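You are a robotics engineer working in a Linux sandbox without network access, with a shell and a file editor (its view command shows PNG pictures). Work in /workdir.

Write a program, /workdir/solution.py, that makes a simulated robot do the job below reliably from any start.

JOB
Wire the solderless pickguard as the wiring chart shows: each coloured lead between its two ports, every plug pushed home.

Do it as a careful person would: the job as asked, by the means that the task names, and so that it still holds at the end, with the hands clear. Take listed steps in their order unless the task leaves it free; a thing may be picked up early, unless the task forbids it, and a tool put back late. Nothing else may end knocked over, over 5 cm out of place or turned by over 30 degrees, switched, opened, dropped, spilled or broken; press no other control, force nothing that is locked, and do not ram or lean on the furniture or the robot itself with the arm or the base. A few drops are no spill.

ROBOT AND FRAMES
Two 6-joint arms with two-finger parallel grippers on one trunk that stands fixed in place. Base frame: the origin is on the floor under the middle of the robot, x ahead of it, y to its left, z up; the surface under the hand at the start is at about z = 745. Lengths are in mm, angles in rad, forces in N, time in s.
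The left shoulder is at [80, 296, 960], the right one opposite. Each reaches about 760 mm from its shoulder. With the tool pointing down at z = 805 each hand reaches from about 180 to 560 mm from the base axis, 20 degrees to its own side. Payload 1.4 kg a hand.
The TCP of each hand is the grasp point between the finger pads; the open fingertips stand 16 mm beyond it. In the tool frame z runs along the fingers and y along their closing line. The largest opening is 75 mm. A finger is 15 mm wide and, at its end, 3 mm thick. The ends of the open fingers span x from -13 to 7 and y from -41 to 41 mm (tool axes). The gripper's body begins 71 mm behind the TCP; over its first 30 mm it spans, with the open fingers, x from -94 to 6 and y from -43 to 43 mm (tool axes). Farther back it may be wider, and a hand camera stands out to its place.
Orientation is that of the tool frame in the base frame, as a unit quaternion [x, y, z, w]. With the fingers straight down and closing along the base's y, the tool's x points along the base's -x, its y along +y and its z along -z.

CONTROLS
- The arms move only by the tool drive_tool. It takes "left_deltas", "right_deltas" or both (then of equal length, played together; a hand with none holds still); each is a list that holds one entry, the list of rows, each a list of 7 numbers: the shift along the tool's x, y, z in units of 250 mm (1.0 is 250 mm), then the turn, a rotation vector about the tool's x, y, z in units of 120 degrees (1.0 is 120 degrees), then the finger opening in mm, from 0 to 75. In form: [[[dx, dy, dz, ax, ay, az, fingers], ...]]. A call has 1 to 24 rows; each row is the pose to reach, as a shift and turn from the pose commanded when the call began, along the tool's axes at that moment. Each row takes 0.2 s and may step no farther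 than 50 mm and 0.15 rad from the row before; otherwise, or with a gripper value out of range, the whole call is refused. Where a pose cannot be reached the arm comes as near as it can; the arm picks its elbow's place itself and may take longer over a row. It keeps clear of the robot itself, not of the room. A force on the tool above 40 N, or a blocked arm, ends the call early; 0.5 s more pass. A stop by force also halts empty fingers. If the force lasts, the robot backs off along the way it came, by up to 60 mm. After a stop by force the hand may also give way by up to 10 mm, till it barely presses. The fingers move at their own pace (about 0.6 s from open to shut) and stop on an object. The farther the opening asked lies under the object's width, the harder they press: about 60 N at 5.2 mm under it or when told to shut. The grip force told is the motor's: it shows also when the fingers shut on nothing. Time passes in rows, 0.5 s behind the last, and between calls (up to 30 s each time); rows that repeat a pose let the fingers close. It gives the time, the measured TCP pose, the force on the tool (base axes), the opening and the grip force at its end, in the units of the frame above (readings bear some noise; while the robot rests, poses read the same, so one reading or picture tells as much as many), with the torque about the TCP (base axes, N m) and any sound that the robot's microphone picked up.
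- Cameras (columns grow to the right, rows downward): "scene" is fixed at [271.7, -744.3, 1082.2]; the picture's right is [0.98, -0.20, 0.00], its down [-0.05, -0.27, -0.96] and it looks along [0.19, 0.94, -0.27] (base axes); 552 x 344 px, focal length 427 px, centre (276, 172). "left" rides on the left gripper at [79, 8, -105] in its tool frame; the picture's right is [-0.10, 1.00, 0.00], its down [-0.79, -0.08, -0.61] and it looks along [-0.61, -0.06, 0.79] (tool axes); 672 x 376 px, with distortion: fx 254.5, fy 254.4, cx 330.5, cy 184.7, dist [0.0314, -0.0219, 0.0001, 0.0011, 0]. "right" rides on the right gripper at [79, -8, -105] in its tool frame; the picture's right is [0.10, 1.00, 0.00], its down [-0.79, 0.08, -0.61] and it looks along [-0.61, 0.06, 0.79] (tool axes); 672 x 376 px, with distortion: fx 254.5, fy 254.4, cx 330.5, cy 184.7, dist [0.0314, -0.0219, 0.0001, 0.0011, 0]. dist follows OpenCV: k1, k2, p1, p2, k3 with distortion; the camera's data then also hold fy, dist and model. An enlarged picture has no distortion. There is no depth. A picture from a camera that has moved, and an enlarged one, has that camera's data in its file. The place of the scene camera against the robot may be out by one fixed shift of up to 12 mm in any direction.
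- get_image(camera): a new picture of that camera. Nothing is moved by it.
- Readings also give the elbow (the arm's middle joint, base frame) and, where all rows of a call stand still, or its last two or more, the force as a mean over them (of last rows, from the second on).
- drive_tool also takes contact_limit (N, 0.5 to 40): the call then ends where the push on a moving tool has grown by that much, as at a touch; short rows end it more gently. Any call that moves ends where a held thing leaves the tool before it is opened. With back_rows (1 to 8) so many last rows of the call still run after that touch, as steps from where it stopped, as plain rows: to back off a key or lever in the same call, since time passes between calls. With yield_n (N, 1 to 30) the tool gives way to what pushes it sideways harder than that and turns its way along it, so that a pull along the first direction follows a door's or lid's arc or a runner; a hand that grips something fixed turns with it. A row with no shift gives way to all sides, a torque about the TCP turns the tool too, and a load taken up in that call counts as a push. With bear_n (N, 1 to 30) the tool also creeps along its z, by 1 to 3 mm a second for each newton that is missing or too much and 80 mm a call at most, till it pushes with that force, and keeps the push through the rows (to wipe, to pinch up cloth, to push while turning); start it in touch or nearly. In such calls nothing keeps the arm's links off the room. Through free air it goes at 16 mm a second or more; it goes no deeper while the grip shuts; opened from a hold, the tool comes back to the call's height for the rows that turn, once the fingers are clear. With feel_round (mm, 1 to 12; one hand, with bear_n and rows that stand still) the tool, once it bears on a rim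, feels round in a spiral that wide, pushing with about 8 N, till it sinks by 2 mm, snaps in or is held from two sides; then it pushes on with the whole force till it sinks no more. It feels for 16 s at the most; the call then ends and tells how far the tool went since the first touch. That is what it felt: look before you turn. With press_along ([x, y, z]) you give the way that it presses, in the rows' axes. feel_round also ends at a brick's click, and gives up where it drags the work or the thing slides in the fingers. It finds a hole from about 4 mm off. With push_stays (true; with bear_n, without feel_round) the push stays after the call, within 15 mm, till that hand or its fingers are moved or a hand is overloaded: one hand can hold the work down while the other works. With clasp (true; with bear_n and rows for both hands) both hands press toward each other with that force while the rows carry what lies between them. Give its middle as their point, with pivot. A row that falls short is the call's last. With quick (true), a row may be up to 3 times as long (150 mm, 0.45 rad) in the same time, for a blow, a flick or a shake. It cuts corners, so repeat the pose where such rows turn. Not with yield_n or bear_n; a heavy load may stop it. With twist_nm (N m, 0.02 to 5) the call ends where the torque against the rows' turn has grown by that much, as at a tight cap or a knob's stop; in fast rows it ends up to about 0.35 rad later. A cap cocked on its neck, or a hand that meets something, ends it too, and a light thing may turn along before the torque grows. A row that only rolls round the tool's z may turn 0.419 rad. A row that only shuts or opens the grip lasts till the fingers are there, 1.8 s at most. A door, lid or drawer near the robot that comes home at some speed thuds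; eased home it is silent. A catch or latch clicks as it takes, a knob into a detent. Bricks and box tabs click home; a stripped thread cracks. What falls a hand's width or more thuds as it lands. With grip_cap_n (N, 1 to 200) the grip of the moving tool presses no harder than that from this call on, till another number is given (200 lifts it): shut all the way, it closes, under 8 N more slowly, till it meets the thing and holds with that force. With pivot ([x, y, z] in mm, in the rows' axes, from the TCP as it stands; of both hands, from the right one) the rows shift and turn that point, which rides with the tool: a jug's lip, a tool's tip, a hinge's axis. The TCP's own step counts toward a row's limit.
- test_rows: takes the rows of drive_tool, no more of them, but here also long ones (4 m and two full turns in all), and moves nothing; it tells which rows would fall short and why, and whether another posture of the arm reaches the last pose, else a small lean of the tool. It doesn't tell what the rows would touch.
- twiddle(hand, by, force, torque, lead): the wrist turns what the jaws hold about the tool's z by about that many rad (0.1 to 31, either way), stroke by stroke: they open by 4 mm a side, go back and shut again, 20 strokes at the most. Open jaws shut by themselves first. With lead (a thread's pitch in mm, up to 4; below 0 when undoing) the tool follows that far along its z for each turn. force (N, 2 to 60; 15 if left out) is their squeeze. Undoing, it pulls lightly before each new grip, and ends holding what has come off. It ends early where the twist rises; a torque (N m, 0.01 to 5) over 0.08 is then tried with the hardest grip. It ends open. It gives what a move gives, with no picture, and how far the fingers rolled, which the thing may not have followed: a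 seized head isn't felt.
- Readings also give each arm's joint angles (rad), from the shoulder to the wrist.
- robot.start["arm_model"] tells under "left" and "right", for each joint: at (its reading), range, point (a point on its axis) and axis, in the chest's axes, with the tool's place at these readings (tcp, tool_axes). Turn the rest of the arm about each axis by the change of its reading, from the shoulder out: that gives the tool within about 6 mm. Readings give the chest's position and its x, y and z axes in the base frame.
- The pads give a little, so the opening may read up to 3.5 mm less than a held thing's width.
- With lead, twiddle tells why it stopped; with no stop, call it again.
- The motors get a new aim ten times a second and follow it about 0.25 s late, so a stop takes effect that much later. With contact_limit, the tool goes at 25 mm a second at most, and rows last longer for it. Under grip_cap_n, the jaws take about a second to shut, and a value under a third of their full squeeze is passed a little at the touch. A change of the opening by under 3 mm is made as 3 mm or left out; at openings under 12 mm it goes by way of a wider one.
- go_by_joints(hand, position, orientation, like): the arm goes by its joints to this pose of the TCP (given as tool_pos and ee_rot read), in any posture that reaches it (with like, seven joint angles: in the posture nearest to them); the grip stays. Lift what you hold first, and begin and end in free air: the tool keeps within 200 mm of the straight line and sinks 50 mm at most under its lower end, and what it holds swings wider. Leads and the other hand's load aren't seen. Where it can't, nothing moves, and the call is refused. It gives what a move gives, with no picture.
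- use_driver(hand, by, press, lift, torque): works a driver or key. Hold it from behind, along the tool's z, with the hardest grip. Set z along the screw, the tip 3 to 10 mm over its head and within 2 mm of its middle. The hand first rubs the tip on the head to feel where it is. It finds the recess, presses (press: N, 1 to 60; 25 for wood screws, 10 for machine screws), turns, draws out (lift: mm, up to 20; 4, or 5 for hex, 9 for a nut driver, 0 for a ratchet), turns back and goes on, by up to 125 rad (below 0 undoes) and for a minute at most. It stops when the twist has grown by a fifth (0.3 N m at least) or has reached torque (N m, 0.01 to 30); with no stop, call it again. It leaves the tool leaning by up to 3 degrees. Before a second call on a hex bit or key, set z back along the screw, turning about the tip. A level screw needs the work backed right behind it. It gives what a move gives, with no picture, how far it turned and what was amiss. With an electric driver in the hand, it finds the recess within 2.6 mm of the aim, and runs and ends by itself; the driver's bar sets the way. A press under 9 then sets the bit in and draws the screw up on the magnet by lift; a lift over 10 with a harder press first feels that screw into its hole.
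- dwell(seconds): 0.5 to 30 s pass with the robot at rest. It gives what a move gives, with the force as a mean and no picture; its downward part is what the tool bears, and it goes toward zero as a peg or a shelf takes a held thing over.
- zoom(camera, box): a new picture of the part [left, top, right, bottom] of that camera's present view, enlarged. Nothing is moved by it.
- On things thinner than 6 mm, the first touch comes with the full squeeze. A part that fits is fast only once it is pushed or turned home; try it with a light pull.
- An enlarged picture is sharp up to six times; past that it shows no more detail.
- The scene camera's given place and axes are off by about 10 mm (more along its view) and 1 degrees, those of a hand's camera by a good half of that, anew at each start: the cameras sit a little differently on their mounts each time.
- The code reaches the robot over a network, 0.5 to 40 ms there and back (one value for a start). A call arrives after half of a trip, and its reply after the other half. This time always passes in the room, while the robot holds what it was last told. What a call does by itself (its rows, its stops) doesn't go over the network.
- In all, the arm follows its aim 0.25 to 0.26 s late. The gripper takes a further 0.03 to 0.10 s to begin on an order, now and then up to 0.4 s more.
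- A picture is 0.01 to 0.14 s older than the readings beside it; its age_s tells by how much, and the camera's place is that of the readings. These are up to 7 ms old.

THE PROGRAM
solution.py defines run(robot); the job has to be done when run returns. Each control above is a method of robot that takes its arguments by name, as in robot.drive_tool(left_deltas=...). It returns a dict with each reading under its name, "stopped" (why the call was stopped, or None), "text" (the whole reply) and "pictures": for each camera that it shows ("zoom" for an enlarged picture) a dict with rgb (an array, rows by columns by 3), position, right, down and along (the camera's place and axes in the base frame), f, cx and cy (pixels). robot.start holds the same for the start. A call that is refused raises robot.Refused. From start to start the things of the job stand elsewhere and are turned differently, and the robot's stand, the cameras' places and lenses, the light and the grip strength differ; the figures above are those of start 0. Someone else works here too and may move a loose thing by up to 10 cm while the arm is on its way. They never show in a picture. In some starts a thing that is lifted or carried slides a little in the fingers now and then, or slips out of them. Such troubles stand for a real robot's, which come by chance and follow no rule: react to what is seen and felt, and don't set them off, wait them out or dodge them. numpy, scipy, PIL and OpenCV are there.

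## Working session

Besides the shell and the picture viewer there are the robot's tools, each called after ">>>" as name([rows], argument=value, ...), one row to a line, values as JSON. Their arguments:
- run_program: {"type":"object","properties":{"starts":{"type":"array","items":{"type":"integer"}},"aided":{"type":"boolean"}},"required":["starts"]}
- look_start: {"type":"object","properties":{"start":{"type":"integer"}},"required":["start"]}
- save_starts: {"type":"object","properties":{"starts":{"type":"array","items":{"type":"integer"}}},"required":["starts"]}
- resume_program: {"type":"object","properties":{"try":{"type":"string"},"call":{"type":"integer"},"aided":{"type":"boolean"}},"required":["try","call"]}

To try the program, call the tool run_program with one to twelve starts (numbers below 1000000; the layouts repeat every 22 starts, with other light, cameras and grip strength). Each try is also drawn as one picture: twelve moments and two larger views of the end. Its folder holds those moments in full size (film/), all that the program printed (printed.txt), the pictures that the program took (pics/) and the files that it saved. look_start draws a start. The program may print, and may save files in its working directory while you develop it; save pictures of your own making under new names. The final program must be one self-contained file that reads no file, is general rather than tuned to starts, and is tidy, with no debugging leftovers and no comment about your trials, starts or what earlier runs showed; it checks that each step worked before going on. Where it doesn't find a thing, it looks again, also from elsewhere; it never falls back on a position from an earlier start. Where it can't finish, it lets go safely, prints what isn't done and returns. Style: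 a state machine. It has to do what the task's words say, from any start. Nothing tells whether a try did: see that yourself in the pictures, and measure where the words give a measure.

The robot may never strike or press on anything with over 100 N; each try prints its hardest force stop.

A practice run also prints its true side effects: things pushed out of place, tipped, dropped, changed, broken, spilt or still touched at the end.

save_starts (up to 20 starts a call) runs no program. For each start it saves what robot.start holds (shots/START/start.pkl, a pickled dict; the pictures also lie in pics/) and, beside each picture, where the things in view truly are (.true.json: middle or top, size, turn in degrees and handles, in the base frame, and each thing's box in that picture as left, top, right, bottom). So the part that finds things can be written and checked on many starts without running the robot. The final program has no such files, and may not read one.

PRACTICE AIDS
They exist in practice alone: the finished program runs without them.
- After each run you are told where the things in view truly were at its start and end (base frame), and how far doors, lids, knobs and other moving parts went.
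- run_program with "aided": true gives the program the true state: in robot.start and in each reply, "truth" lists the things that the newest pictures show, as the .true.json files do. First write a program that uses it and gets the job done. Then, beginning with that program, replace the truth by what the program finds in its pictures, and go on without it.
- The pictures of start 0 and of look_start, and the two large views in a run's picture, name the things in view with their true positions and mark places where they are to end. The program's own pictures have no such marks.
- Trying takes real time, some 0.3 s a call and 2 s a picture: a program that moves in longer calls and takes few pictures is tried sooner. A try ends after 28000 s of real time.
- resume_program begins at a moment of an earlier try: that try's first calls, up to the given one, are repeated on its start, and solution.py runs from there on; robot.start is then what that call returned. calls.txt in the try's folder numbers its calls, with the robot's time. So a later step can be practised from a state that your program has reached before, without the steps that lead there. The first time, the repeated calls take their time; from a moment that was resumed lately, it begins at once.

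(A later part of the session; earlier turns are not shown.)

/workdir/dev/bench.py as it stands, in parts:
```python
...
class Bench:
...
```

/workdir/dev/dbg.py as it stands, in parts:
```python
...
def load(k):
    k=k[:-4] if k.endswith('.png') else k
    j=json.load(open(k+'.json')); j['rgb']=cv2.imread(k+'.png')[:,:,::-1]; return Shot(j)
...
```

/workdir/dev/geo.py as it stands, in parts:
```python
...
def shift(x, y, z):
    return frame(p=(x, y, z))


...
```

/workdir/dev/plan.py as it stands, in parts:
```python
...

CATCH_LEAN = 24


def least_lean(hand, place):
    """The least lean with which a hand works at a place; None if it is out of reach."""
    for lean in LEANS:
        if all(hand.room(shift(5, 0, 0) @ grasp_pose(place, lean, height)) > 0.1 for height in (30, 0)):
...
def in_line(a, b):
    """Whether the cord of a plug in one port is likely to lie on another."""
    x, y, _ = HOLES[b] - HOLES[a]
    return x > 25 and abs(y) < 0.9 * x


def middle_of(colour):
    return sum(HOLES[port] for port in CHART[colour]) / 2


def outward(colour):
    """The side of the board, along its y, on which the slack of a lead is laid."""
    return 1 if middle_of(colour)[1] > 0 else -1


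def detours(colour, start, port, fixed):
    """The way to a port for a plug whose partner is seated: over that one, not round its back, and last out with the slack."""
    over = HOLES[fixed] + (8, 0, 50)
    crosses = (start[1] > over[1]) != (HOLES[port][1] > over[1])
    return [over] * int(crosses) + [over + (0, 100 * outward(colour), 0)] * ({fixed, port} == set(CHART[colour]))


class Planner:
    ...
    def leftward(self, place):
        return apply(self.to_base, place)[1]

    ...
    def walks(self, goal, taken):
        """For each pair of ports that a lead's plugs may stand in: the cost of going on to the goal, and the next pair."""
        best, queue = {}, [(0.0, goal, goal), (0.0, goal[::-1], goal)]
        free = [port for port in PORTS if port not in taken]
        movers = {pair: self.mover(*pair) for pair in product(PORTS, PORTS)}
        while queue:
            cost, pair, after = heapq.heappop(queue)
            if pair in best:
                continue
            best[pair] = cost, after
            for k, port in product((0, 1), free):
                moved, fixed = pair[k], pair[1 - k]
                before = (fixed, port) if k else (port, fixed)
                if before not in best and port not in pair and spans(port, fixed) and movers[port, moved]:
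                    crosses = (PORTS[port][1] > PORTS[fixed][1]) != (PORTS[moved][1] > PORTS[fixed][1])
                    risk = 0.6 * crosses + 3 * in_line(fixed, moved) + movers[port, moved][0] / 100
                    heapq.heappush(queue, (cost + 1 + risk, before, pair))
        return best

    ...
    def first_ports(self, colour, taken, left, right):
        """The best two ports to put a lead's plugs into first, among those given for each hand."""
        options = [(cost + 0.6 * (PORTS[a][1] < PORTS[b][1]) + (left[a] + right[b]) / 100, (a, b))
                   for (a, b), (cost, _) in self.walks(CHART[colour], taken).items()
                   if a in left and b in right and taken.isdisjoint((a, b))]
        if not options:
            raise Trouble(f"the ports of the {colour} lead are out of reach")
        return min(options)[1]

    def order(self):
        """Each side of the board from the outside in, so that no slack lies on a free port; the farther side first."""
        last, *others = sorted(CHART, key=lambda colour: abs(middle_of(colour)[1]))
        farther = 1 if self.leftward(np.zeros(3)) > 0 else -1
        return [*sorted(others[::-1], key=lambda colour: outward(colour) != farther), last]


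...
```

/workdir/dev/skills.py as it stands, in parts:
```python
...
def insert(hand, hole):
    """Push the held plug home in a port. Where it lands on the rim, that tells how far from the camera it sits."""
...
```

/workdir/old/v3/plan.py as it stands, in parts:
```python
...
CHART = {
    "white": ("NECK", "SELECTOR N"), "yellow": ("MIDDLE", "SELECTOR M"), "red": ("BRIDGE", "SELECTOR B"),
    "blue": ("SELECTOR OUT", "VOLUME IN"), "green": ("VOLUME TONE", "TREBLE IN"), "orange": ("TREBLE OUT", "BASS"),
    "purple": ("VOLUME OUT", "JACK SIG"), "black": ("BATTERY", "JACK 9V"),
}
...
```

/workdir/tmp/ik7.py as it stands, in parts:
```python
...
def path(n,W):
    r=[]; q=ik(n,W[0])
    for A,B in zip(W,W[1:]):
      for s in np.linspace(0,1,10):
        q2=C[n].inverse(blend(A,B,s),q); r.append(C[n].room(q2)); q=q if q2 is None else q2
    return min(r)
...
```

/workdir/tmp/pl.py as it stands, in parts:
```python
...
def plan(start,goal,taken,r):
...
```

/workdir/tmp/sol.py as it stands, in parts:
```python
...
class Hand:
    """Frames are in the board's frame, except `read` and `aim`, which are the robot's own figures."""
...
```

```bash
cd /workdir; cat dev/machine.py dev/devlog.py; cat tmp/pl2.py; cat tmp/build.py; cat solution.py
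```

```text
from plan import *

# ---------------------------------------------------------------------------
# The state machine
# ---------------------------------------------------------------------------

State = Enum("State", "CALIBRATE LOCATE SURVEY CHOOSE TAKE FETCH LIFT CATCH LOWER SEAT WALK PRESS CHECK RECOVER FINISH DONE")
MAX_SETBACKS, MAX_PRESSES = 8, 2
BOARD_LOOKOUTS = ((320, 125, 975), (390, 105, 1000), (260, 105, 1000), (330, 230, 1000))
RACK_LOOKOUTS = ((-45, 190, 220), (-90, 150, 220), (-20, 230, 220))
PLUG_LOOKOUTS = ((-90, 280, 190), (-140, 150, 220), (0, 220, 190), (-60, 60, 190))


class Job:
    """Each state is the method of its name, and returns the next state."""

    def __init__(self, robot):
        self.robot, self.bench = robot, Bench()
        self.hands = self.bench.hands = [Hand(robot, name, self.bench) for name in ("left", "right")]
        self.planner, self.setbacks = None, Counter()
        self.colour, self.targets, self.first, self.pivot = None, {}, None, None

    def run(self):
        state = State.CALIBRATE
        while state is not State.DONE:
            self.bench.note('state', job=self, state=state)  # DEV
            try:
                state = getattr(self, state.name.lower())()
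            except (Trouble, self.robot.Refused) as trouble:
                print(f"{state.name}: {trouble}")
                self.bench.note('trouble', job=self, trouble=trouble)  # DEV
                self.setbacks[self.colour] += 1
                state = State.RECOVER if self.setbacks[self.colour] < MAX_SETBACKS + 3 else State.FINISH

    @property
    def lead(self):
        return [plug for plug in self.bench.plugs if plug.colour == self.colour]

    @property
    def holders(self):
        return [hand for hand in self.hands if hand.plug]

    def wired(self, colour):
        return {plug.hole for plug in self.bench.plugs if plug.colour == colour} == set(CHART[colour])

    def taken_ports(self):
        return frozenset(plug.hole for plug in self.bench.plugs if plug.colour != self.colour and plug.hole in PORTS)

    def choose_ports(self):
        """Choose the port for each hand. A plug whose partner is on its way stays where it is."""
        staying = {plug.hole: 0 for plug in self.lead if plug.hole in PORTS and self.holders}
        options = [staying if staying and not hand.plug else self.planner.ports_for(hand) for hand in self.hands]
        self.targets = dict(zip(self.hands, self.planner.first_ports(self.colour, self.taken_ports(), *options)))

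    def lean_for(self, hand):
        return self.planner.lean[hand, self.targets[hand]] or CATCH_LEAN

    def calibrate(self):
        """Find how each camera sits on its gripper."""
        waiting = self.hands
        for lean in (20, 45, 5):
            go_together({hand: [self.bench.base @ pointing((290, 330 * hand.side, 990), lean)] for hand in waiting}, pace=40)
            waiting = [hand for hand in waiting if not hand.calibrate()]
            if not waiting:
                break
        return State.LOCATE

    def locate(self):
        """Find the board."""
        for x, y, z in BOARD_LOOKOUTS:
            go_together({hand: [self.bench.base @ pointing((x, y * hand.side, z), 5)] for hand in self.hands}, pace=40)
            fits = {hand: find_board(hand.mask(hand.shot(), 3), self.bench) for hand in self.hands}
            poses = {hand: fit.camera @ inv(hand.mount) for hand, fit in fits.items() if fit}
            boards = [hand.read @ inv(pose) for hand, pose in poses.items()]
            if boards:
                board = blend(boards[0], boards[-1], 0.5)
                self.bench.base = inv(shift(*board[:3, 3]) @ turn("z", np.arctan2(board[1, 0], board[0, 0]) / DEGREE))
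                for hand, pose in poses.items():
                    self.bench.note('board', hand, fit=fits[hand])  # DEV
                    hand.learn(pose)
                return State.SURVEY
        raise Trouble("the pickguard is not seen")

    def survey(self):
        """Find which lead belongs to which row of the racks."""
        for x, y, z in RACK_LOOKOUTS:
            go_together({hand: [pointing((x, y * hand.side, z), 5)] for hand in self.hands}, pace=40)
            for hand in self.hands:
                hand.fix()
                hand.white = white_of(hand)
            colours = read_racks(self.hands)
            if colours:
                self.bench.plugs = [Plug(colour, 1 if x < 0 else -1, f"rack {x:+d} {y:+d}")
                                    for colour, y in zip(colours, RACK_ROWS) for x in RACK_ENDS]
                self.planner = Planner(self.bench)
                return State.CHOOSE
        raise Trouble("the leads are not seen")

    def choose(self):
        """Choose the next lead, and what it needs."""
        todo = [colour for colour in self.planner.order() if self.setbacks[colour] < MAX_SETBACKS]
        proud = {plug.colour for plug in self.bench.plugs if plug.proud and plug.presses < MAX_PRESSES}
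        self.colour = next((colour for colour in todo if not self.wired(colour) or colour in proud), None)
        if self.colour is None:
            return State.CHECK
        if all(plug.hole in PORTS for plug in self.lead):
            return State.PRESS if self.wired(self.colour) else State.WALK
        self.choose_ports()
        return State.TAKE

    def take(self):
        """Draw one plug of the lead out of its hole."""
        plug = min(self.lead, key=lambda plug: (plug.hole is None, plug.facing < 0))
        if plug.hole is None:
            return State.FETCH
        place = HOLES[plug.hole]
        self.pivot = place * (-0.9, 1, 1) + BOOT[2] * UP if plug.hole in RACK_HOLES else None
        lean, hand = self.planner.nearest_hand(place)
        if not grasp(hand, plug, max(lean, self.lean_for(hand))):
            return State.TAKE
        draw(hand)
        return State.LIFT

    def fetch(self):
        """Search for a lead with both plugs loose, first on the side of its rack, and pick one plug up."""
        skip = self.setbacks[self.colour] % len(PLUG_LOOKOUTS)
        for x, y, z in PLUG_LOOKOUTS[skip:] + PLUG_LOOKOUTS[:skip]:
            for hand in self.hands[::1 if self.lead[0].row > 0 else -1]:
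                lookout = pointing((x, y * hand.side, z), 5)
                if hand.room(lookout) < 0.05:
                    continue
                travel(hand, lookout, 75)
                found = loose_plugs(hand, self.colour)
                grasps = [(*option, lying) for lying in found for option in top_grasps(self.hands, lying)]
                if grasps:
                    _, hand, pose, lying = min(grasps, key=lambda option: option[0])
                    self.pivot = next((apply(other, BOOT) for other in found if other is not lying), None)
                    pick_up(hand, self.lead[0], lying, pose)
                    return State.LIFT
        raise Trouble(f"no plug of the {self.colour} lead is seen where it can be gripped")

    def lift(self):
        """Lift the held plug till the other one hangs from it."""
        holder, pivot, self.pivot = self.holders[0], self.pivot, None
        self.bench.partner(holder.plug).hole = None
        lift_clear(holder, pivot)
        return State.CATCH

    def catch(self):
        """Grip the hanging plug with the free hand. A plug in a makeshift hold is then let hang in its turn."""
        holder = self.holders[0]
        catcher = holder.other
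        present(holder, self.setbacks[self.colour])
        catch(catcher, self.bench.partner(holder.plug), self.lean_for(catcher))
        part_hands(holder, catcher)
        if holder.square:
            return State.LOWER
        holder.go_base([pointing((450, 135 * holder.side, 1110), 50, -15 * holder.side)])
        withdraw(holder)
        return State.CATCH

    def lower(self):
        """Bring both plugs down. The slack will lie on the side of the hand that goes second."""
        self.choose_ports()
        ports, final = self.targets, set(self.targets.values()) == set(CHART[self.colour])
        self.first = max(self.hands, key=lambda hand: (in_line(ports[hand.other], ports[hand]),
                                                       (hand.side == outward(self.colour)) != final))
        bring_down(self.first, ports[self.first])
        return State.SEAT

    def seat(self):
        """Push one held plug home."""
        hand = self.first if self.first.plug else self.first.other
        port, way = self.targets[hand], ()
        if not hand.other.plug:
            rest(hand.other)
            hand.fix()
            if hand is self.first:
                way = detours(self.colour, (hand.pose @ hand.hold)[:3, 3], port, self.bench.partner(hand.plug).hole)
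        with self.planner.reaching(hand, port):
            carry(hand, port, way)
            insert(hand, port)
        leave(hand)
        return State.SEAT if self.holders else State.CHOOSE

    def walk(self):
        """Draw out a plug that stands in a port for the time being, to move it on."""
        ports = tuple(plug.hole for plug in self.lead)
        walks = self.planner.walks(CHART[self.colour], self.taken_ports())
        if ports not in walks or not self.taken_ports().isdisjoint(CHART[self.colour]):
            raise Trouble(f"the ports of the {self.colour} lead are taken or out of reach")
        plug, goal = next((plug, goal) for plug, goal in zip(self.lead, walks[ports][1]) if plug.hole != goal)
        lean, self.first = self.planner.mover(plug.hole, goal)
        self.targets[self.first] = goal
        for place in detours(self.colour, HOLES[plug.hole], goal, self.bench.partner(plug).hole):
            lean = max(lean, least_lean(self.first, place - 30 * UP) or 0)
        with self.planner.reaching(self.first, plug.hole):
            if not grasp(self.first, plug, lean):
                return State.CHOOSE
        draw(self.first)
        return State.SEAT

    def press(self):
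        """Push home a plug that stands proud of its port."""
        plug = next(plug for plug in self.lead if plug.proud and plug.presses < MAX_PRESSES)
        plug.presses, plug.proud = plug.presses + 1, False
        lean, hand = self.planner.nearest_hand(HOLES[plug.hole])
        if grasp(hand, plug, lean):
            press(hand, hand.force[2], NOSE)
            leave(hand)
        return State.CHOOSE

    def check(self):
        """Look whether every plug is well down in its port, from close by where that is in doubt."""
        seated = [plug for plug in self.bench.plugs if plug.hole in PORTS and self.wired(plug.colour)]
        for plug in [plug for side in (1, -1) for plug in doubtful(self.planner, seated, side)]:
            lean, hand = self.planner.nearest_hand(HOLES[plug.hole])
            standing = inspect(hand, plug, lean)
            plug.proud = standing is not None and standing[2, 3] > PORT_TOP + 0.5
        amiss = [plug for plug in seated if plug.hole is None or plug.proud and plug.presses < MAX_PRESSES]
        self.setbacks.update(plug.colour for plug in amiss)
        return State.CHOOSE if any(self.setbacks[plug.colour] < MAX_SETBACKS for plug in amiss) else State.FINISH

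    def recover(self):
        """Find out what the hands still hold, and go on from there."""
        if self.setbacks[None] >= MAX_SETBACKS:
            return State.FINISH
        if self.planner is None:
            return State.LOCATE
        for hand in self.hands:
            hand.grip(hand.opening)
            if hand.width < 7 or hand.plug and hand.plug.hole:
                let_go(hand)
        for hand in self.holders:
            partner = self.bench.partner(hand.plug)
            if not hand.square and (hand.other.plug or partner.hole in PORTS):
                let_go(hand)
        for hand in self.hands:
            if not hand.plug:
                withdraw(hand)
        if self.setbacks[self.colour] >= MAX_SETBACKS:
            self.put_away()
        if len(self.holders) != 1:
            return State.LOWER if self.holders else State.CHOOSE
        self.first = self.holders[0]
        if self.bench.partner(self.first.plug).hole not in PORTS:
            return State.LIFT
        self.first.rise(np.clip(PORT_TOP + 45 - self.first.pose[2, 3], 0, 25), pace=8)
        self.choose_ports()
        return State.SEAT

    def put_away(self):
        """Give up the lead in hand."""
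        for hand in self.holders:
            if hand.other.plug:
                withdraw(hand)
            else:
                lay_down(hand)

    def finish(self):
        """Clear the hands, and tell what is not done."""
        for step in (self.put_away, *(partial(withdraw, hand) for hand in self.hands)):
            try:
                step()
            except (Trouble, self.robot.Refused) as trouble:
                print(f"FINISH: {trouble}")
        undone = [f"the {colour} lead is not wired" for colour in CHART if not self.wired(colour)]
        undone += [f"the {plug.colour} plug in {plug.hole} may not be home" for plug in self.bench.plugs if plug.proud]
        print("Not done: " + "; ".join(undone) + "." if undone else "All leads are wired and pushed home.")
        return State.DONE


def run(robot):
    Job(robot).run()
"""development logging"""
import machine
from machine import *
import pickle,time,traceback
np.set_printoptions(precision=2,suppress=True,linewidth=220)
class Spy:
    def __init__(s,robot): s.r=robot; s.start=robot.start; s.Refused=robot.Refused; s.n=0; s.z=-1; s.last=robot.start
    def __getattr__(s,k):
        f=getattr(s.r,k)
        def g(**kw):
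            r=f(**kw); s.n+=1; s.lastany=r; s.last=r if 't' in r else s.last
            if k=='zoom': s.z+=1; r['pictures']['zoom']['index']=s.z
            return r
        return g
def snapshot(job):
    hs=[{k:(job.bench.plugs.index(v) if k=='plug' and v else v) for k,v in vars(h).items() if k not in('robot','bench','wide','close')} for h in job.hands]
    return dict(hands=hs,base=job.bench.base,plugs=[dict(vars(p)) for p in job.bench.plugs],pivot=job.pivot,colour=job.colour,targets={h.name:t for h,t in job.targets.items()},first=job.first and job.first.name,setbacks=job.setbacks.copy(),lean=job.planner and {(h.name,p):l for (h,p),l in job.planner.lean.items()})
def restore(job,s):
    b=job.bench; b.base=s['base']; b.plugs=[]
    for d in s['plugs']: p=Plug(d['colour'],d['facing'],'NECK'); vars(p).update(d); b.plugs.append(p)
    N={h.name:h for h in job.hands}
    for h,d in zip(job.hands,s['hands']):
        vars(h).update(d); h.plug=None if d['plug'] is None else b.plugs[d['plug']]
    job.pivot,job.colour,job.setbacks=s['pivot'],s['colour'],s['setbacks']; job.targets={N[k]:v for k,v in s['targets'].items()}; job.first=N.get(s['first'])
    if s['lean']: job.planner=Planner(b); job.planner.lean={(N[h],p):l for (h,p),l in s['lean'].items()}
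class Log:
    def __init__(s,spy,hook=None): s.spy=spy; s.ev=[]; s.f=open('notes.txt','w'); s.hook=hook; s.snaps={}; s.t0=time.time(); s.say('start',time.strftime('%H:%M:%S')); s.c0=time.process_time()
    def say(s,*a): print(f"{s.spy.n} t{s.spy.last['t']}",*a,file=s.f,flush=True)
    def __call__(s,kind,hand=None,**k):
        if kind in('state','trouble'):
            job=k['job']; s.snaps[s.spy.n]=pickle.dumps((snapshot(job),k['state'].name if kind=='state' else 'RECOVER'))
            if kind=='state': s.say('=====',k['state'].name,job.colour,list(job.targets.values()),'real %.0f cpu %.0f'%(time.time()-s.t0,time.process_time()-s.c0))
            else: s.say('!!!!! TROUBLE',k['trouble'])
            if s.hook: s.hook(kind,job,k.get('state'))
            return
        e=dict(kind=kind,n=s.spy.n); fit=k.pop('fit',None); plug=k.pop('plug',None)
        if hand is not None: e.update(hand=hand.name,mount=hand.mount,width=hand.width,read=hand.read,joints=hand.joints,pose=hand.pose,plugs=[(p.colour,p.facing,p.hole) for p in hand.bench.plugs])
        if fit is not None: e.update(camera=fit.camera,share=fit.share,count=fit.count,pics=[t.shot.picture.get('index') for t in getattr(fit,'traces',[])])
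        if plug is not None: e['plug']=(plug.colour,plug.facing,plug.hole)
        h=hand.name[0] if hand else ''
        if kind=='drive':
            ex=[l for l in k['reply']['text'].split('\n') if not l.startswith(('left_','right_','chest','t:','left joints','right joints','stops so far'))]
            if ex or k['reply']['stopped']: s.say(h,'drive',ex,k['reply']['stopped'],'F',hand.force,'w',hand.width)
            return
        e.update(k); s.ev.append(e)
        if kind=='fix':
            T=fit.camera@inv(hand.mount); P=k['prior']@inv(hand.mount)
            s.say(h,'  fix',T[:3,3],'jump',T[:3,3]-P[:3,3],'%.1f deg share %.2f'%(angle(T,P),fit.share),fit.count,e['pics'],'w',hand.width)
        elif 'frame' in k:
            F=k['frame']; s.say(h,'   ',kind,e.get('plug',''),F[:3,3],'up',np.degrees(F[:3,2][:2]),'yaw %.0f'%np.degrees(np.arctan2(F[1,0],F[0,0])),'share %.2f'%fit.share,fit.count,e['pics'],*(['merit %.2f'%k['merit'],'off %.0f deg'%angle(inv(fit.camera),k['expected']),(inv(fit.camera)-k['expected'])[:3,3]] if 'merit' in k else []))
        elif kind=='held': H=k['hold']; s.say(h,'    held',H[:3,3],'lean %.1f a %.1f t %.1f score %.2f'%(lean_of(H),k['a'],k['t'],k['sc']),k['pics'])
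        elif fit is not None: s.say(h,kind,fit.camera[:3,3],'share %.2f'%fit.share,fit.count,e['pics'])
        else: s.say(h,'    ',kind,*[f'{a}={np.round(b,2) if isinstance(b,(float,np.ndarray)) else b}' for a,b in k.items() if a!='camera'])
    def save(s): pickle.dump(s.ev,open('log.pkl','wb')); pickle.dump(s.snaps,open('snaps.pkl','wb'))
def launch(robot,hook=None,resume=None,body=None,state=None):
    """resume=(run folder prefix, call number as in notes.txt)"""
    import glob
    spy=Spy(robot); first=None
    if resume:
        snap,first=pickle.loads(pickle.load(open(glob.glob(f'/workdir/runs/{resume[0]}*')[0]+'/snaps.pkl','rb'))[resume[1]])
        spy.start=dict(pickle.load(open('/workdir/shots/0/start.pkl','rb'))); spy.n=resume[1]; spy.last=robot.start if 't' in robot.start else {'t':0}
    job=Job(spy); log=job.bench.note=Log(spy,hook)
    if resume: restore(job,snap); first=State[state or first]; job.calibrate=lambda: first
    try:
        if body: body(job)
        else: job.run()
    except StopIteration: pass
    finally: log.say('END real %.0f cpu %.0f'%(time.time()-log.t0,time.process_time()-log.c0)); log.save()
    return job
def overview(job,y=0,x=-60,z=150,hand=None):
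    hand=hand or job.hands[int(job.planner.leftward((x,y,0))<0)]
    travel(hand,pointing((x,y,z),20),75); s=hand.shot((20,0,90),2); job.bench.note('OVERVIEW',hand,pics=[s.picture['index']])
def scene(job,p,zoom=3):
    c=job.robot.start['pictures']['scene']; bench=job.bench
    d=apply(inv(bench.base),p)-c['position'];u=c['cx']+c['f']*d@c['right']/(d@c['along']);v=c['cy']+c['f']*d@c['down']/(d@c['along']);w,h=276/zoom,172/zoom
    u=np.clip(u,w,552-w);v=np.clip(v,h,344-h)
    r=job.robot.zoom(camera='scene',box=[int(u-w),int(v-h),int(u+w),int(v+h)]); bench.note.say('SCENE',r['pictures']['zoom']['index']); return r
import sys,pickle,time; sys.path.insert(0,'/workdir/dev')
import plan
from machine import *
class Rb: start=pickle.load(open('shots/0/start.pkl','rb'))
for x,y in ((420,45),(470,-5),(470,45),(470,-105),(420,-105),(370,45),(470,-55),(370,-55),(370,-5),(420,95),(470,95),(370,95),(370,-105)):
    b=Bench(); b.base=inv(shift(x,y,739)); b.hands=[Hand(Rb,n,b) for n in('left','right')]
    P=Planner(b); o=P.order(); print(x,y,o,[round(h.room(pointing((-45,190*h.side,220),5)),2) for h in b.hands],[round(P.nearest_hand(np.array([-75,yy,51]))[1].room(pointing((-75,yy,170),15)),2) for yy in(40,-90)],'look',[[round(h.room(pointing((a,c*h.side,z),12)),2) for a,c,z in PLUG_LOOKOUTS] for h in b.hands])
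    taken=frozenset();out=[]
    for col in o:
        s=col+' '
        p=P.first_ports(col,taken,*map(P.ports_for,b.hands))
        s+='/'.join(f'{a}@{P.lean[h,a]}' for h,a in zip(b.hands,p))
        final=set(p)==set(CHART[col]); k=max((0,1),key=lambda i:(in_line(p[1-i],p[i]),(b.hands[i].side==outward(col))!=final)); h2=b.hands[1-k]
        for sw in np.radians((0,20,40)):
            rm=[h2.room(shift(*(HOLES[p[k]]+(-APART*np.sin(sw),APART*h2.side*np.cos(sw),z)))@turn('x',-t*h2.side)@inv(upright_hold(P.lean[h2,p[1-k]]))) for z,t in((80,26),(50,32))]
            if min(rm)>.08: break
        rm+=[b.hands[k].room(shift(*(HOLES[p[k]]+75*UP))@turn('x',12*h2.side)@inv(upright_hold(P.lean[b.hands[k],p[k]])))]
        if min(rm)<0.05 or sw: s+=f' [WAIT {np.degrees(sw):.0f} {np.round(rm,2)}]'
        while set(p)!=set(CHART[col]):
            n=P.walks(CHART[col],taken)[p][1]; k=int(n[0]==p[0]); l,h=P.mover(p[k],n[k]); s+=f' [{p[k]}>{n[k]} {h.name[0]}{l}]'; p=n
            if set(p)==set(CHART[col]): s+=' over %.2f detour %.2f'%tuple(h.room(shift(*(HOLES[p[1-k]]+(8,d*outward(col),50)))@inv(upright_hold(l))) for d in (0,100))
        out.append(s); taken|=set(CHART[col])
    print('    ','\n     '.join(x for x in out if '[' in x or 'NONE' in x))
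import re,sys
mods='geo model vision hand bench plugs skills pair plan machine'.split()
head=open('/workdir/dev/head.txt').read()
parts=[]
for m in mods:
    L=[l for l in open(f'/workdir/dev/{m}.py').read().split('\n') if not l.rstrip().endswith('# DEV') and not re.match(r'from (%s) import \*'%'|'.join(mods),l)]
    parts.append('\n'.join(L).strip('\n'))
open(sys.argv[1] if len(sys.argv)>1 else '/workdir/solution.py','w').write(head+'\n'+'\n\n\n'.join(parts)+'\n')
import sys; sys.path.insert(0,'/workdir/dev')
from devlog import *
def hook(kind,job,state):
    if kind=='trouble':
        scene(job,(0,0,200),1.0)
        if sum(job.setbacks.values())>=6: raise StopIteration
def run(robot): launch(robot,hook)
```

```bash
cd /workdir; cp -r dev old/dev_031; python tmp/pl2.py; cat > tmp/ln.py <<'E'
import sys,pickle; sys.path.insert(0,'/workdir/dev')
from machine import *
class Rb: start=pickle.load(open('shots/0/start.pkl','rb'))
for x,y in ((470,-105),(420,-105),(470,-55),(370,-55),(470,-5),(420,95),(470,45)):
    b=Bench(); b.base=inv(shift(x,y,739)); b.hands=[Hand(Rb,n,b) for n in('left','right')]
    P=Planner(b); print(x,y)
    for h in b.hands: print('  ',h.name,{p:P.lean[h,p] for p in PORTS})
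E
python tmp/ln.py
```

```text
420 45 ['white', 'yellow', 'red', 'black', 'orange', 'purple', 'green', 'blue'] [np.float64(0.34), np.float64(0.29)] [np.float64(0.65), np.float64(0.6)] look [[np.float64(0.62), np.float64(0.47), np.float64(0.56), np.float64(0.53)], [np.float64(0.61), np.float64(0.44), np.float64(0.52), np.float64(0.41)]]
     white NECK@12/BRIDGE@12 [BRIDGE>SELECTOR N l12] over 0.66 detour 0.74
470 -5 ['black', 'orange', 'purple', 'green', 'white', 'yellow', 'red', 'blue'] [np.float64(0.23), np.float64(0.24)] [np.float64(0.53), np.float64(0.62)] look [[np.float64(0.6), np.float64(0.46), np.float64(0.45), np.float64(0.4)], [np.float64(0.6), np.float64(0.47), np.float64(0.46), np.float64(0.41)]]
     black VOLUME OUT@16/BATTERY@12 [VOLUME OUT>JACK 9V r12] over 0.15 detour 0.46
470 45 ['white', 'yellow', 'red', 'black', 'orange', 'purple', 'green', 'blue'] [np.float64(0.26), np.float64(0.2)] [np.float64(0.61), np.float64(0.55)] look [[np.float64(0.6), np.float64(0.48), np.float64(0.47), np.float64(0.47)], [np.float64(0.59), np.float64(0.44), np.float64(0.42), np.float64(0.31)]]
     white NECK@12/SELECTOR OUT@16 [SELECTOR OUT>SELECTOR N l12] over 0.53 detour 0.62
     yellow MIDDLE@12/VOLUME IN@12 [VOLUME IN>SELECTOR M l12] over 0.42 detour 0.58
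     black VOLUME OUT@12/BATTERY@16 [VOLUME OUT>JACK 9V r12] over -1.00 detour 0.39
470 -105 ['black', 'orange', 'purple', 'green', 'white', 'yellow', 'red', 'blue'] [np.float64(0.1), np.float64(0.27)] [np.float64(0.58), np.float64(0.71)] look [[np.float64(0.57), np.float64(0.37), np.float64(0.35), np.float64(0.02)], [np.float64(0.59), np.float64(0.5), np.float64(0.48), np.float64(0.53)]]
     black SELECTOR M@12/BRIDGE@12 [SELECTOR M>BATTERY r12] [BRIDGE>JACK 9V r12] over 0.46 detour 0.49
     orange SELECTOR M@12/BRIDGE@12 [SELECTOR M>TREBLE OUT r12] [BRIDGE>BASS r12] over 0.77 detour 0.80
     purple SELECTOR B@16/VOLUME OUT@12 [SELECTOR B>JACK SIG r12] over 0.66 detour 0.73
     green SELECTOR OUT@20/TREBLE IN@12 [SELECTOR OUT>VOLUME TONE r12] over 0.76 detour 0.80
420 -105 ['black', 'orange', 'purple', 'green', 'white', 'yellow', 'red', 'blue'] [np.float64(0.23), np.float64(0.35)] [np.float64(0.63), np.float64(0.73)] look [[np.float64(0.59), np.float64(0.4), np.float64(0.47), np.float64(0.26)], [np.float64(0.61), np.float64(0.47), np.float64(0.56), np.float64(0.58)]]
     black NECK@12/BRIDGE@12 [NECK>BATTERY r12] [BRIDGE>JACK 9V r12] over 0.63 detour 0.65
     orange VOLUME IN@24/TREBLE OUT@12 [VOLUME IN>BASS r12] over 0.84 detour 0.85
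     purple VOLUME IN@24/JACK SIG@12 [VOLUME IN>VOLUME OUT r12] over 0.72 detour 0.75
370 45 ['white', 'yellow', 'red', 'black', 'orange', 'purple', 'green', 'blue'] [np.float64(0.37), np.float64(0.35)] [np.float64(0.67), np.float64(0.63)] look [[np.float64(0.59), np.float64(0.42), np.float64(0.61), np.float64(0.56)], [np.float64(0.59), np.float64(0.43), np.float64(0.58), np.float64(0.46)]]
     
470 -55 ['black', 'orange', 'purple', 'green', 'white', 'yellow', 'red', 'blue'] [np.float64(0.19), np.float64(0.26)] [np.float64(0.49), np.float64(0.67)] look [[np.float64(0.59), np.float64(0.43), np.float64(0.41), np.float64(0.28)], [np.float64(0.6), np.float64(0.49), np.float64(0.48), np.float64(0.48)]]
     black SELECTOR B@12/BRIDGE@12 [SELECTOR B>BATTERY r12] [BRIDGE>JACK 9V r12] over 0.39 detour 0.49
     orange VOLUME TONE@20/TREBLE OUT@12 [VOLUME TONE>BASS r12] over 0.74 detour 0.79
     purple VOLUME TONE@20/JACK SIG@12 [VOLUME TONE>VOLUME OUT r12] over 0.56 detour 0.63
370 -55 ['black', 'orange', 'purple', 'green', 'white', 'yellow', 'red', 'blue'] [np.float64(0.34), np.float64(0.37)] [np.float64(0.59), np.float64(0.71)] look [[np.float64(0.59), np.float64(0.42), np.float64(0.57), np.float64(0.45)], [np.float64(0.59), np.float64(0.42), np.float64(0.61), np.float64(0.57)]]
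     black BRIDGE@12/BATTERY@12 [BRIDGE>JACK 9V r12] over 0.71 detour 0.76
370 -5 ['black', 'orange', 'purple', 'green', 'white', 'yellow', 'red', 'blue'] [np.float64(0.36), np.float64(0.37)] [np.float64(0.62), np.float64(0.68)] look [[np.float64(0.59), np.float64(0.43), np.float64(0.59), np.float64(0.51)], [np.float64(0.59), np.float64(0.43), np.float64(0.6), np.float64(0.52)]]
     black BRIDGE@12/BATTERY@12 [BRIDGE>JACK 9V r12] over 0.66 detour 0.75
420 95 ['white', 'yellow', 'red', 'black', 'orange', 'purple', 'green', 'blue'] [np.float64(0.35), np.float64(0.25)] [np.float64(0.7), np.float64(0.54)] look [[np.float64(0.61), np.float64(0.47), np.float64(0.56), np.float64(0.57)], [np.float64(0.6), np.float64(0.41), np.float64(0.48), np.float64(0.29)]]
     white NECK@12/SELECTOR OUT@16 [SELECTOR OUT>SELECTOR N l12] over 0.71 detour 0.75
     yellow MIDDLE@12/VOLUME IN@12 [VOLUME IN>SELECTOR M l12] over 0.65 detour 0.74
470 95 ['white', 'yellow', 'red', 'black', 'orange', 'purple', 'green', 'blue'] [np.float64(0.27), np.float64(0.12)] [np.float64(0.66), np.float64(0.47)] look [[np.float64(0.59), np.float64(0.49), np.float64(0.48), np.float64(0.52)], [np.float64(0.57), np.float64(0.39), np.float64(0.36), np.float64(0.12)]]
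     white BRIDGE@12/TREBLE IN@12 [TREBLE IN>NECK l12] [BRIDGE>SELECTOR N l12] over 0.59 detour 0.64
     yellow MIDDLE@12/VOLUME TONE@12 [VOLUME TONE>SELECTOR M l12] over 0.52 detour 0.62
     red SELECTOR B@12/VOLUME TONE@12 [VOLUME TONE>BRIDGE l12] over 0.68 detour 0.75
370 95 ['white', 'yellow', 'red', 'black', 'orange', 'purple', 'green', 'blue'] [np.float64(0.38), np.float64(0.31)] [np.float64(0.71), np.float64(0.58)] look [[np.float64(0.59), np.float64(0.41), np.float64(0.61), np.float64(0.59)], [np.float64(0.59), np.float64(0.41), np.float64(0.54), np.float64(0.37)]]
     white NECK@12/BRIDGE@12 [BRIDGE>SELECTOR N l12] over 0.79 detour 0.83
370 -105 ['black', 'orange', 'purple', 'green', 'white', 'yellow', 'red', 'blue'] [np.float64(0.3), np.float64(0.38)] [np.float64(0.65), np.float64(0.73)] look [[np.float64(0.59), np.float64(0.4), np.float64(0.53), np.float64(0.35)], [np.float64(0.59), np.float64(0.41), np.float64(0.61), np.float64(0.59)]]
     black BRIDGE@24/BATTERY@12 [BRIDGE>JACK 9V r12] over 0.75 detour 0.76
     orange VOLUME TONE@12/TREBLE OUT@12 [VOLUME TONE>BASS r12] over 0.86 detour 0.81
470 -105
   left {'SELECTOR N': 12, 'SELECTOR M': 12, 'SELECTOR B': 16, 'SELECTOR OUT': 20, 'NECK': 20, 'MIDDLE': 28, 'BRIDGE': None, 'VOLUME IN': None, 'VOLUME OUT': None, 'VOLUME TONE': 32, 'TREBLE IN': None, 'TREBLE OUT': None, 'BASS': None, 'JACK SIG': None, 'JACK 9V': None, 'BATTERY': None}
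   right {'SELECTOR N': 12, 'SELECTOR M': 12, 'SELECTOR B': 12, 'SELECTOR OUT': 12, 'NECK': 16, 'MIDDLE': 12, 'BRIDGE': 12, 'VOLUME IN': 12, 'VOLUME OUT': 12, 'VOLUME TONE': 12, 'TREBLE IN': 12, 'TREBLE OUT': 12, 'BASS': 12, 'JACK SIG': 12, 'JACK 9V': 12, 'BATTERY': 12}
420 -105
   left {'SELECTOR N': 12, 'SELECTOR M': 12, 'SELECTOR B': 12, 'SELECTOR OUT': 12, 'NECK': 12, 'MIDDLE': 20, 'BRIDGE': 32, 'VOLUME IN': 24, 'VOLUME OUT': None, 'VOLUME TONE': 24, 'TREBLE IN': None, 'TREBLE OUT': None, 'BASS': None, 'JACK SIG': None, 'JACK 9V': None, 'BATTERY': None}
   right {'SELECTOR N': 12, 'SELECTOR M': 12, 'SELECTOR B': 12, 'SELECTOR OUT': 12, 'NECK': 12, 'MIDDLE': 12, 'BRIDGE': 12, 'VOLUME IN': 12, 'VOLUME OUT': 12, 'VOLUME TONE': 12, 'TREBLE IN': 12, 'TREBLE OUT': 12, 'BASS': 12, 'JACK SIG': 12, 'JACK 9V': 12, 'BATTERY': 12}
470 -55
   left {'SELECTOR N': 12, 'SELECTOR M': 12, 'SELECTOR B': 12, 'SELECTOR OUT': 12, 'NECK': 12, 'MIDDLE': 20, 'BRIDGE': 32, 'VOLUME IN': 24, 'VOLUME OUT': 28, 'VOLUME TONE': 20, 'TREBLE IN': 32, 'TREBLE OUT': None, 'BASS': None, 'JACK SIG': None, 'JACK 9V': None, 'BATTERY': None}
   right {'SELECTOR N': 12, 'SELECTOR M': 12, 'SELECTOR B': 12, 'SELECTOR OUT': 12, 'NECK': 24, 'MIDDLE': 12, 'BRIDGE': 12, 'VOLUME IN': 12, 'VOLUME OUT': 12, 'VOLUME TONE': 12, 'TREBLE IN': 12, 'TREBLE OUT': 12, 'BASS': 12, 'JACK SIG': 12, 'JACK 9V': 12, 'BATTERY': 12}
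370 -55
   left {'SELECTOR N': 12, 'SELECTOR M': 12, 'SELECTOR B': 12, 'SELECTOR OUT': 12, 'NECK': 12, 'MIDDLE': 12, 'BRIDGE': 12, 'VOLUME IN': 12, 'VOLUME OUT': 12, 'VOLUME TONE': 12, 'TREBLE IN': 12, 'TREBLE OUT': 20, 'BASS': 20, 'JACK SIG': None, 'JACK 9V': None, 'BATTERY': None}
   right {'SELECTOR N': 12, 'SELECTOR M': 12, 'SELECTOR B': 12, 'SELECTOR OUT': 12, 'NECK': 12, 'MIDDLE': 12, 'BRIDGE': 12, 'VOLUME IN': 12, 'VOLUME OUT': 12, 'VOLUME TONE': 12, 'TREBLE IN': 12, 'TREBLE OUT': 12, 'BASS': 12, 'JACK SIG': 12, 'JACK 9V': 12, 'BATTERY': 12}
470 -5
   left {'SELECTOR N': 12, 'SELECTOR M': 12, 'SELECTOR B': 12, 'SELECTOR OUT': 12, 'NECK': 12, 'MIDDLE': 12, 'BRIDGE': 20, 'VOLUME IN': 12, 'VOLUME OUT': 16, 'VOLUME TONE': 12, 'TREBLE IN': 16, 'TREBLE OUT': 24, 'BASS': 20, 'JACK SIG': None, 'JACK 9V': None, 'BATTERY': None}
   right {'SELECTOR N': 24, 'SELECTOR M': 16, 'SELECTOR B': 12, 'SELECTOR OUT': 12, 'NECK': 32, 'MIDDLE': 20, 'BRIDGE': 12, 'VOLUME IN': 12, 'VOLUME OUT': 12, 'VOLUME TONE': 12, 'TREBLE IN': 12, 'TREBLE OUT': 12, 'BASS': 12, 'JACK SIG': 12, 'JACK 9V': 12, 'BATTERY': 12}
420 95
   left {'SELECTOR N': 12, 'SELECTOR M': 12, 'SELECTOR B': 12, 'SELECTOR OUT': 12, 'NECK': 12, 'MIDDLE': 12, 'BRIDGE': 12, 'VOLUME IN': 12, 'VOLUME OUT': 12, 'VOLUME TONE': 12, 'TREBLE IN': 12, 'TREBLE OUT': 12, 'BASS': 12, 'JACK SIG': 12, 'JACK 9V': 12, 'BATTERY': 20}
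   right {'SELECTOR N': None, 'SELECTOR M': None, 'SELECTOR B': 24, 'SELECTOR OUT': 16, 'NECK': None, 'MIDDLE': 32, 'BRIDGE': 20, 'VOLUME IN': 12, 'VOLUME OUT': 12, 'VOLUME TONE': 12, 'TREBLE IN': 12, 'TREBLE OUT': 12, 'BASS': 12, 'JACK SIG': 12, 'JACK 9V': 12, 'BATTERY': 12}
470 45
   left {'SELECTOR N': 12, 'SELECTOR M': 12, 'SELECTOR B': 12, 'SELECTOR OUT': 12, 'NECK': 12, 'MIDDLE': 12, 'BRIDGE': 12, 'VOLUME IN': 12, 'VOLUME OUT': 12, 'VOLUME TONE': 12, 'TREBLE IN': 12, 'TREBLE OUT': 12, 'BASS': 12, 'JACK SIG': 28, 'JACK 9V': 32, 'BATTERY': None}
   right {'SELECTOR N': None, 'SELECTOR M': 28, 'SELECTOR B': 20, 'SELECTOR OUT': 16, 'NECK': None, 'MIDDLE': 32, 'BRIDGE': 20, 'VOLUME IN': 12, 'VOLUME OUT': 12, 'VOLUME TONE': 12, 'TREBLE IN': 12, 'TREBLE OUT': 12, 'BASS': 12, 'JACK SIG': 12, 'JACK 9V': 12, 'BATTERY': 16}
```

```bash
cd /workdir; python - <<'E'
import re
p='dev/plan.py'; s=open(p).read()
s=s.replace('''CATCH_LEAN = 24

''','''CATCH_LEAN = 24

# Each side of the board is wired from the outside in, so that no slack lies on a free port.
LEFT_LEADS, RIGHT_LEADS, MIDDLE_LEAD = ("white", "yellow", "red"), ("orange", "black", "purple", "green"), "blue"

''')
s=s.replace('''def middle_of(colour):
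    return sum(HOLES[port] for port in CHART[colour]) / 2


def outward(colour):
    """The side of the board, along its y, on which the slack of a lead is laid."""
    return 1 if middle_of(colour)[1] > 0 else -1
''','''def left_of(a, b):
    """Whether one place is left of another. Of two that are nearly in line, the nearer counts as the left one."""
    return (a - b) @ (-0.1, 1, 0) > 0


def crosses(start, goal, fixed):
    """Whether a plug has to pass its partner on its way, which leaves a coil in the cord."""
    return left_of(start, fixed) != left_of(goal, fixed)


def outward(colour):
    """The side of the board, along its y, on which the slack of a lead is laid."""
    return 1 if colour in LEFT_LEADS else -1
''')
s=s.replace('''    crosses = (start[1] > over[1]) != (HOLES[port][1] > over[1])
    return [over] * int(crosses) + [over + (0, 100 * outward(colour), 0)] * ({fixed, port} == set(CHART[colour]))
''','''    places = [over] if crosses(start, HOLES[port], HOLES[fixed]) else []
    return places + [over + (0, 100 * outward(colour), 0)] * ({fixed, port} == set(CHART[colour]))
''')
s=s.replace('''                    crosses = (PORTS[port][1] > PORTS[fixed][1]) != (PORTS[moved][1] > PORTS[fixed][1])
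                    risk = 0.6 * crosses + 3 * in_line(fixed, moved) + movers[port, moved][0] / 100
''','''                    risk = 4 * crosses(HOLES[port], HOLES[moved], HOLES[fixed]) + 5 * in_line(fixed, moved)
                    risk += movers[port, moved][0] / 100
''')
s=s.replace('''        options = [(cost + 0.6 * (PORTS[a][1] < PORTS[b][1]) + (left[a] + right[b]) / 100, (a, b))
''','''        options = [(cost + 4 * left_of(HOLES[b], HOLES[a]) + (left[a] + right[b]) / 100, (a, b))
''')
s=s.replace('''        """Each side of the board from the outside in, so that no slack lies on a free port; the farther side first."""
        last, *others = sorted(CHART, key=lambda colour: abs(middle_of(colour)[1]))
        farther = 1 if self.leftward(np.zeros(3)) > 0 else -1
        return [*sorted(others[::-1], key=lambda colour: outward(colour) != farther), last]
''','''        """The side of the board that is farther from the robot's middle comes first, while the other's ports are free."""
        sides = LEFT_LEADS + RIGHT_LEADS if self.leftward(np.zeros(3)) > 0 else RIGHT_LEADS + LEFT_LEADS
        return [*sides, MIDDLE_LEAD]
''')
open(p,'w').write(s)
p='tmp/pl2.py'; s=open(p).read()
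s=s.replace("print(x,y,o,[round","print(x,y,o) or 0 and print([round")
s=s.replace("s+=f' [{p[k]}>{n[k]} {h.name[0]}{l}]'","s+=f' [{p[k]}>{n[k]} {h.name[0]}{l}'+' X'*int(crosses(HOLES[p[k]],HOLES[n[k]],HOLES[p[1-k]]))+' IL'*int(in_line(p[1-k],n[k]))+']'")
open(p,'w').write(s)
E
grep -n middle_of dev/*.py; python tmp/pl2.py
```

```text
420 45 ['white', 'yellow', 'red', 'orange', 'black', 'purple', 'green', 'blue']
     white NECK@12/BRIDGE@12 [BRIDGE>SELECTOR N l12 X] over 0.66 detour 0.74
470 -5 ['orange', 'black', 'purple', 'green', 'white', 'yellow', 'red', 'blue']
     black VOLUME OUT@16/BATTERY@12 [VOLUME OUT>JACK 9V r12 X] over 0.15 detour 0.46
470 45 ['white', 'yellow', 'red', 'orange', 'black', 'purple', 'green', 'blue']
     white NECK@12/SELECTOR OUT@16 [SELECTOR OUT>SELECTOR N l12 X] over 0.53 detour 0.62
     yellow MIDDLE@12/VOLUME IN@12 [VOLUME IN>SELECTOR M l12 X] over 0.42 detour 0.58
     black VOLUME OUT@12/BATTERY@16 [VOLUME OUT>JACK 9V r12 X] over -1.00 detour 0.39
470 -105 ['orange', 'black', 'purple', 'green', 'white', 'yellow', 'red', 'blue']
     orange SELECTOR M@12/BRIDGE@12 [SELECTOR M>VOLUME IN r12] [BRIDGE>JACK SIG r12] [VOLUME IN>TREBLE OUT r12] [JACK SIG>BASS r12] over 0.77 detour 0.80
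     black SELECTOR M@12/BRIDGE@12 [SELECTOR M>VOLUME IN r12] [BRIDGE>JACK SIG r12] [VOLUME IN>BRIDGE r12] [JACK SIG>BATTERY r12] [BRIDGE>JACK 9V r12 X] over 0.46 detour 0.49
     purple SELECTOR M@12/BRIDGE@12 [SELECTOR M>VOLUME IN r12] [BRIDGE>JACK SIG r12] [VOLUME IN>VOLUME OUT r12] over 0.60 detour 0.63
     green SELECTOR OUT@20/TREBLE IN@12 [SELECTOR OUT>VOLUME TONE r12] over 0.76 detour 0.80
420 -105 ['orange', 'black', 'purple', 'green', 'white', 'yellow', 'red', 'blue']
     orange VOLUME IN@24/JACK SIG@12 [VOLUME IN>TREBLE OUT r12] [JACK SIG>BASS r12] over 0.84 detour 0.85
     black VOLUME IN@24/JACK SIG@12 [VOLUME IN>BRIDGE r12] [JACK SIG>BATTERY r12] [BRIDGE>JACK 9V r12 X] over 0.63 detour 0.65
     purple VOLUME IN@24/JACK SIG@12 [VOLUME IN>VOLUME OUT r12] over 0.72 detour 0.75
370 45 ['white', 'yellow', 'red', 'orange', 'black', 'purple', 'green', 'blue']
     
470 -55 ['orange', 'black', 'purple', 'green', 'white', 'yellow', 'red', 'blue']
     orange VOLUME TONE@20/JACK SIG@12 [VOLUME TONE>TREBLE OUT r12] [JACK SIG>BASS r12] over 0.74 detour 0.79
     black VOLUME TONE@20/JACK SIG@12 [VOLUME TONE>BRIDGE r12] [JACK SIG>BATTERY r12] [BRIDGE>JACK 9V r12 X] over 0.39 detour 0.49
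     purple VOLUME TONE@20/JACK SIG@12 [VOLUME TONE>VOLUME OUT r12] over 0.56 detour 0.63
370 -55 ['orange', 'black', 'purple', 'green', 'white', 'yellow', 'red', 'blue']
     black BRIDGE@12/BATTERY@12 [BRIDGE>JACK 9V r12 X] over 0.71 detour 0.76
370 -5 ['orange', 'black', 'purple', 'green', 'white', 'yellow', 'red', 'blue']
     black BRIDGE@12/BATTERY@12 [BRIDGE>JACK 9V r12 X] over 0.66 detour 0.75
420 95 ['white', 'yellow', 'red', 'orange', 'black', 'purple', 'green', 'blue']
     white NECK@12/SELECTOR OUT@16 [SELECTOR OUT>SELECTOR N l12 X] over 0.71 detour 0.75
     yellow MIDDLE@12/VOLUME IN@12 [VOLUME IN>SELECTOR M l12 X] over 0.65 detour 0.74
470 95 ['white', 'yellow', 'red', 'orange', 'black', 'purple', 'green', 'blue']
     white MIDDLE@12/VOLUME TONE@12 [VOLUME TONE>BRIDGE l12] [MIDDLE>NECK l12] [BRIDGE>SELECTOR N l12 X] over 0.59 detour 0.64
     yellow MIDDLE@12/VOLUME TONE@12 [VOLUME TONE>SELECTOR M l12 X] over 0.52 detour 0.62
     red SELECTOR B@12/VOLUME TONE@12 [VOLUME TONE>BRIDGE l12] over 0.68 detour 0.75
370 95 ['white', 'yellow', 'red', 'orange', 'black', 'purple', 'green', 'blue']
     white NECK@12/BRIDGE@12 [BRIDGE>SELECTOR N l12 X] over 0.79 detour 0.83
370 -105 ['orange', 'black', 'purple', 'green', 'white', 'yellow', 'red', 'blue']
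     orange VOLUME TONE@12/JACK SIG@12 [VOLUME TONE>TREBLE OUT r12] [JACK SIG>BASS r12] over 0.86 detour 0.81
     black BRIDGE@24/BATTERY@12 [BRIDGE>JACK 9V r12 X] over 0.75 detour 0.76
```

```bash
cd /workdir; ls runs | tail -14; grep -n "TROUBLE" runs/031*/notes.txt | cut -c1-220; cat tmp/s.sh
```

```text
030_start6
030_start9
031_start14
031_start17
031_start21
031_start23
031_start24
031_start25
031_start26
031_start27
031_start31
031_start32
031_start37
031_start41
runs/031_start17/notes.txt:31:40 t49.5 !!!!! TROUBLE the left camera does not recognise the board
runs/031_start17/notes.txt:38:48 t56.0 !!!!! TROUBLE the left camera does not recognise the board
runs/031_start17/notes.txt:51:62 t68.3 !!!!! TROUBLE the left hand cannot reach where it is to go
runs/031_start17/notes.txt:56:67 t72.3 !!!!! TROUBLE the left camera does not recognise the board
runs/031_start21/notes.txt:217:301 t398.7 !!!!! TROUBLE stopped in row 2 (left hand): the force on the tool passed its limit at 40 N (the readings are from after the stop); the commanded pose is now the measured one
runs/031_start26/notes.txt:232:309 t385.0 !!!!! TROUBLE the orange plug hangs out of reach
runs/031_start26/notes.txt:238:318 t403.0 !!!!! TROUBLE the orange plug hangs out of reach
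runs/031_start26/notes.txt:245:330 t431.9 !!!!! TROUBLE the orange plug hangs out of reach
runs/031_start26/notes.txt:251:340 t456.6 !!!!! TROUBLE the orange plug hangs out of reach
runs/031_start26/notes.txt:257:349 t472.9 !!!!! TROUBLE the orange plug hangs out of reach
runs/031_start26/notes.txt:264:361 t499.2 !!!!! TROUBLE the orange plug hangs out of reach
runs/031_start26/notes.txt:270:371 t523.7 !!!!! TROUBLE the orange plug hangs out of reach
runs/031_start27/notes.txt:221:301 t388.5 !!!!! TROUBLE stopped in row 2 (left hand): the force on the tool passed its limit at 40 N (the readings are from after the stop); the commanded pose is now the measured one
runs/031_start31/notes.txt:183:263 t340.2 !!!!! TROUBLE stopped in row 3 (left hand): the force on the tool passed its limit at 40 N (the readings are from after the stop); the commanded pose is now the measured one
runs/031_start31/notes.txt:199:284 t363.5 !!!!! TROUBLE stopped in row 3 (left hand): the force on the tool passed its limit at 40 N (the readings are from after the stop); the commanded pose is now the measured one
runs/031_start31/notes.txt:392:568 t727.8 !!!!! TROUBLE stopped in row 2 (left hand): the force on the tool passed its limit at 40 N (the readings are from after the stop); the commanded pose is now the measured one
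runs/031_start37/notes.txt:389:540 t716.9 !!!!! TROUBLE stopped in row 2 (left hand): the force on the tool passed its limit at 40 N (the readings are from after the stop); the commanded pose is now the measured one
# s.sh run_start from to : notes between call numbers
awk -v a=$2 -v b=$3 '$1>=a && $1<=b' /workdir/runs/$1/notes.txt | grep -v "drive \[.stops so far[^,]*,[^,]*\] None" | cut -c1-${4:-190}
```

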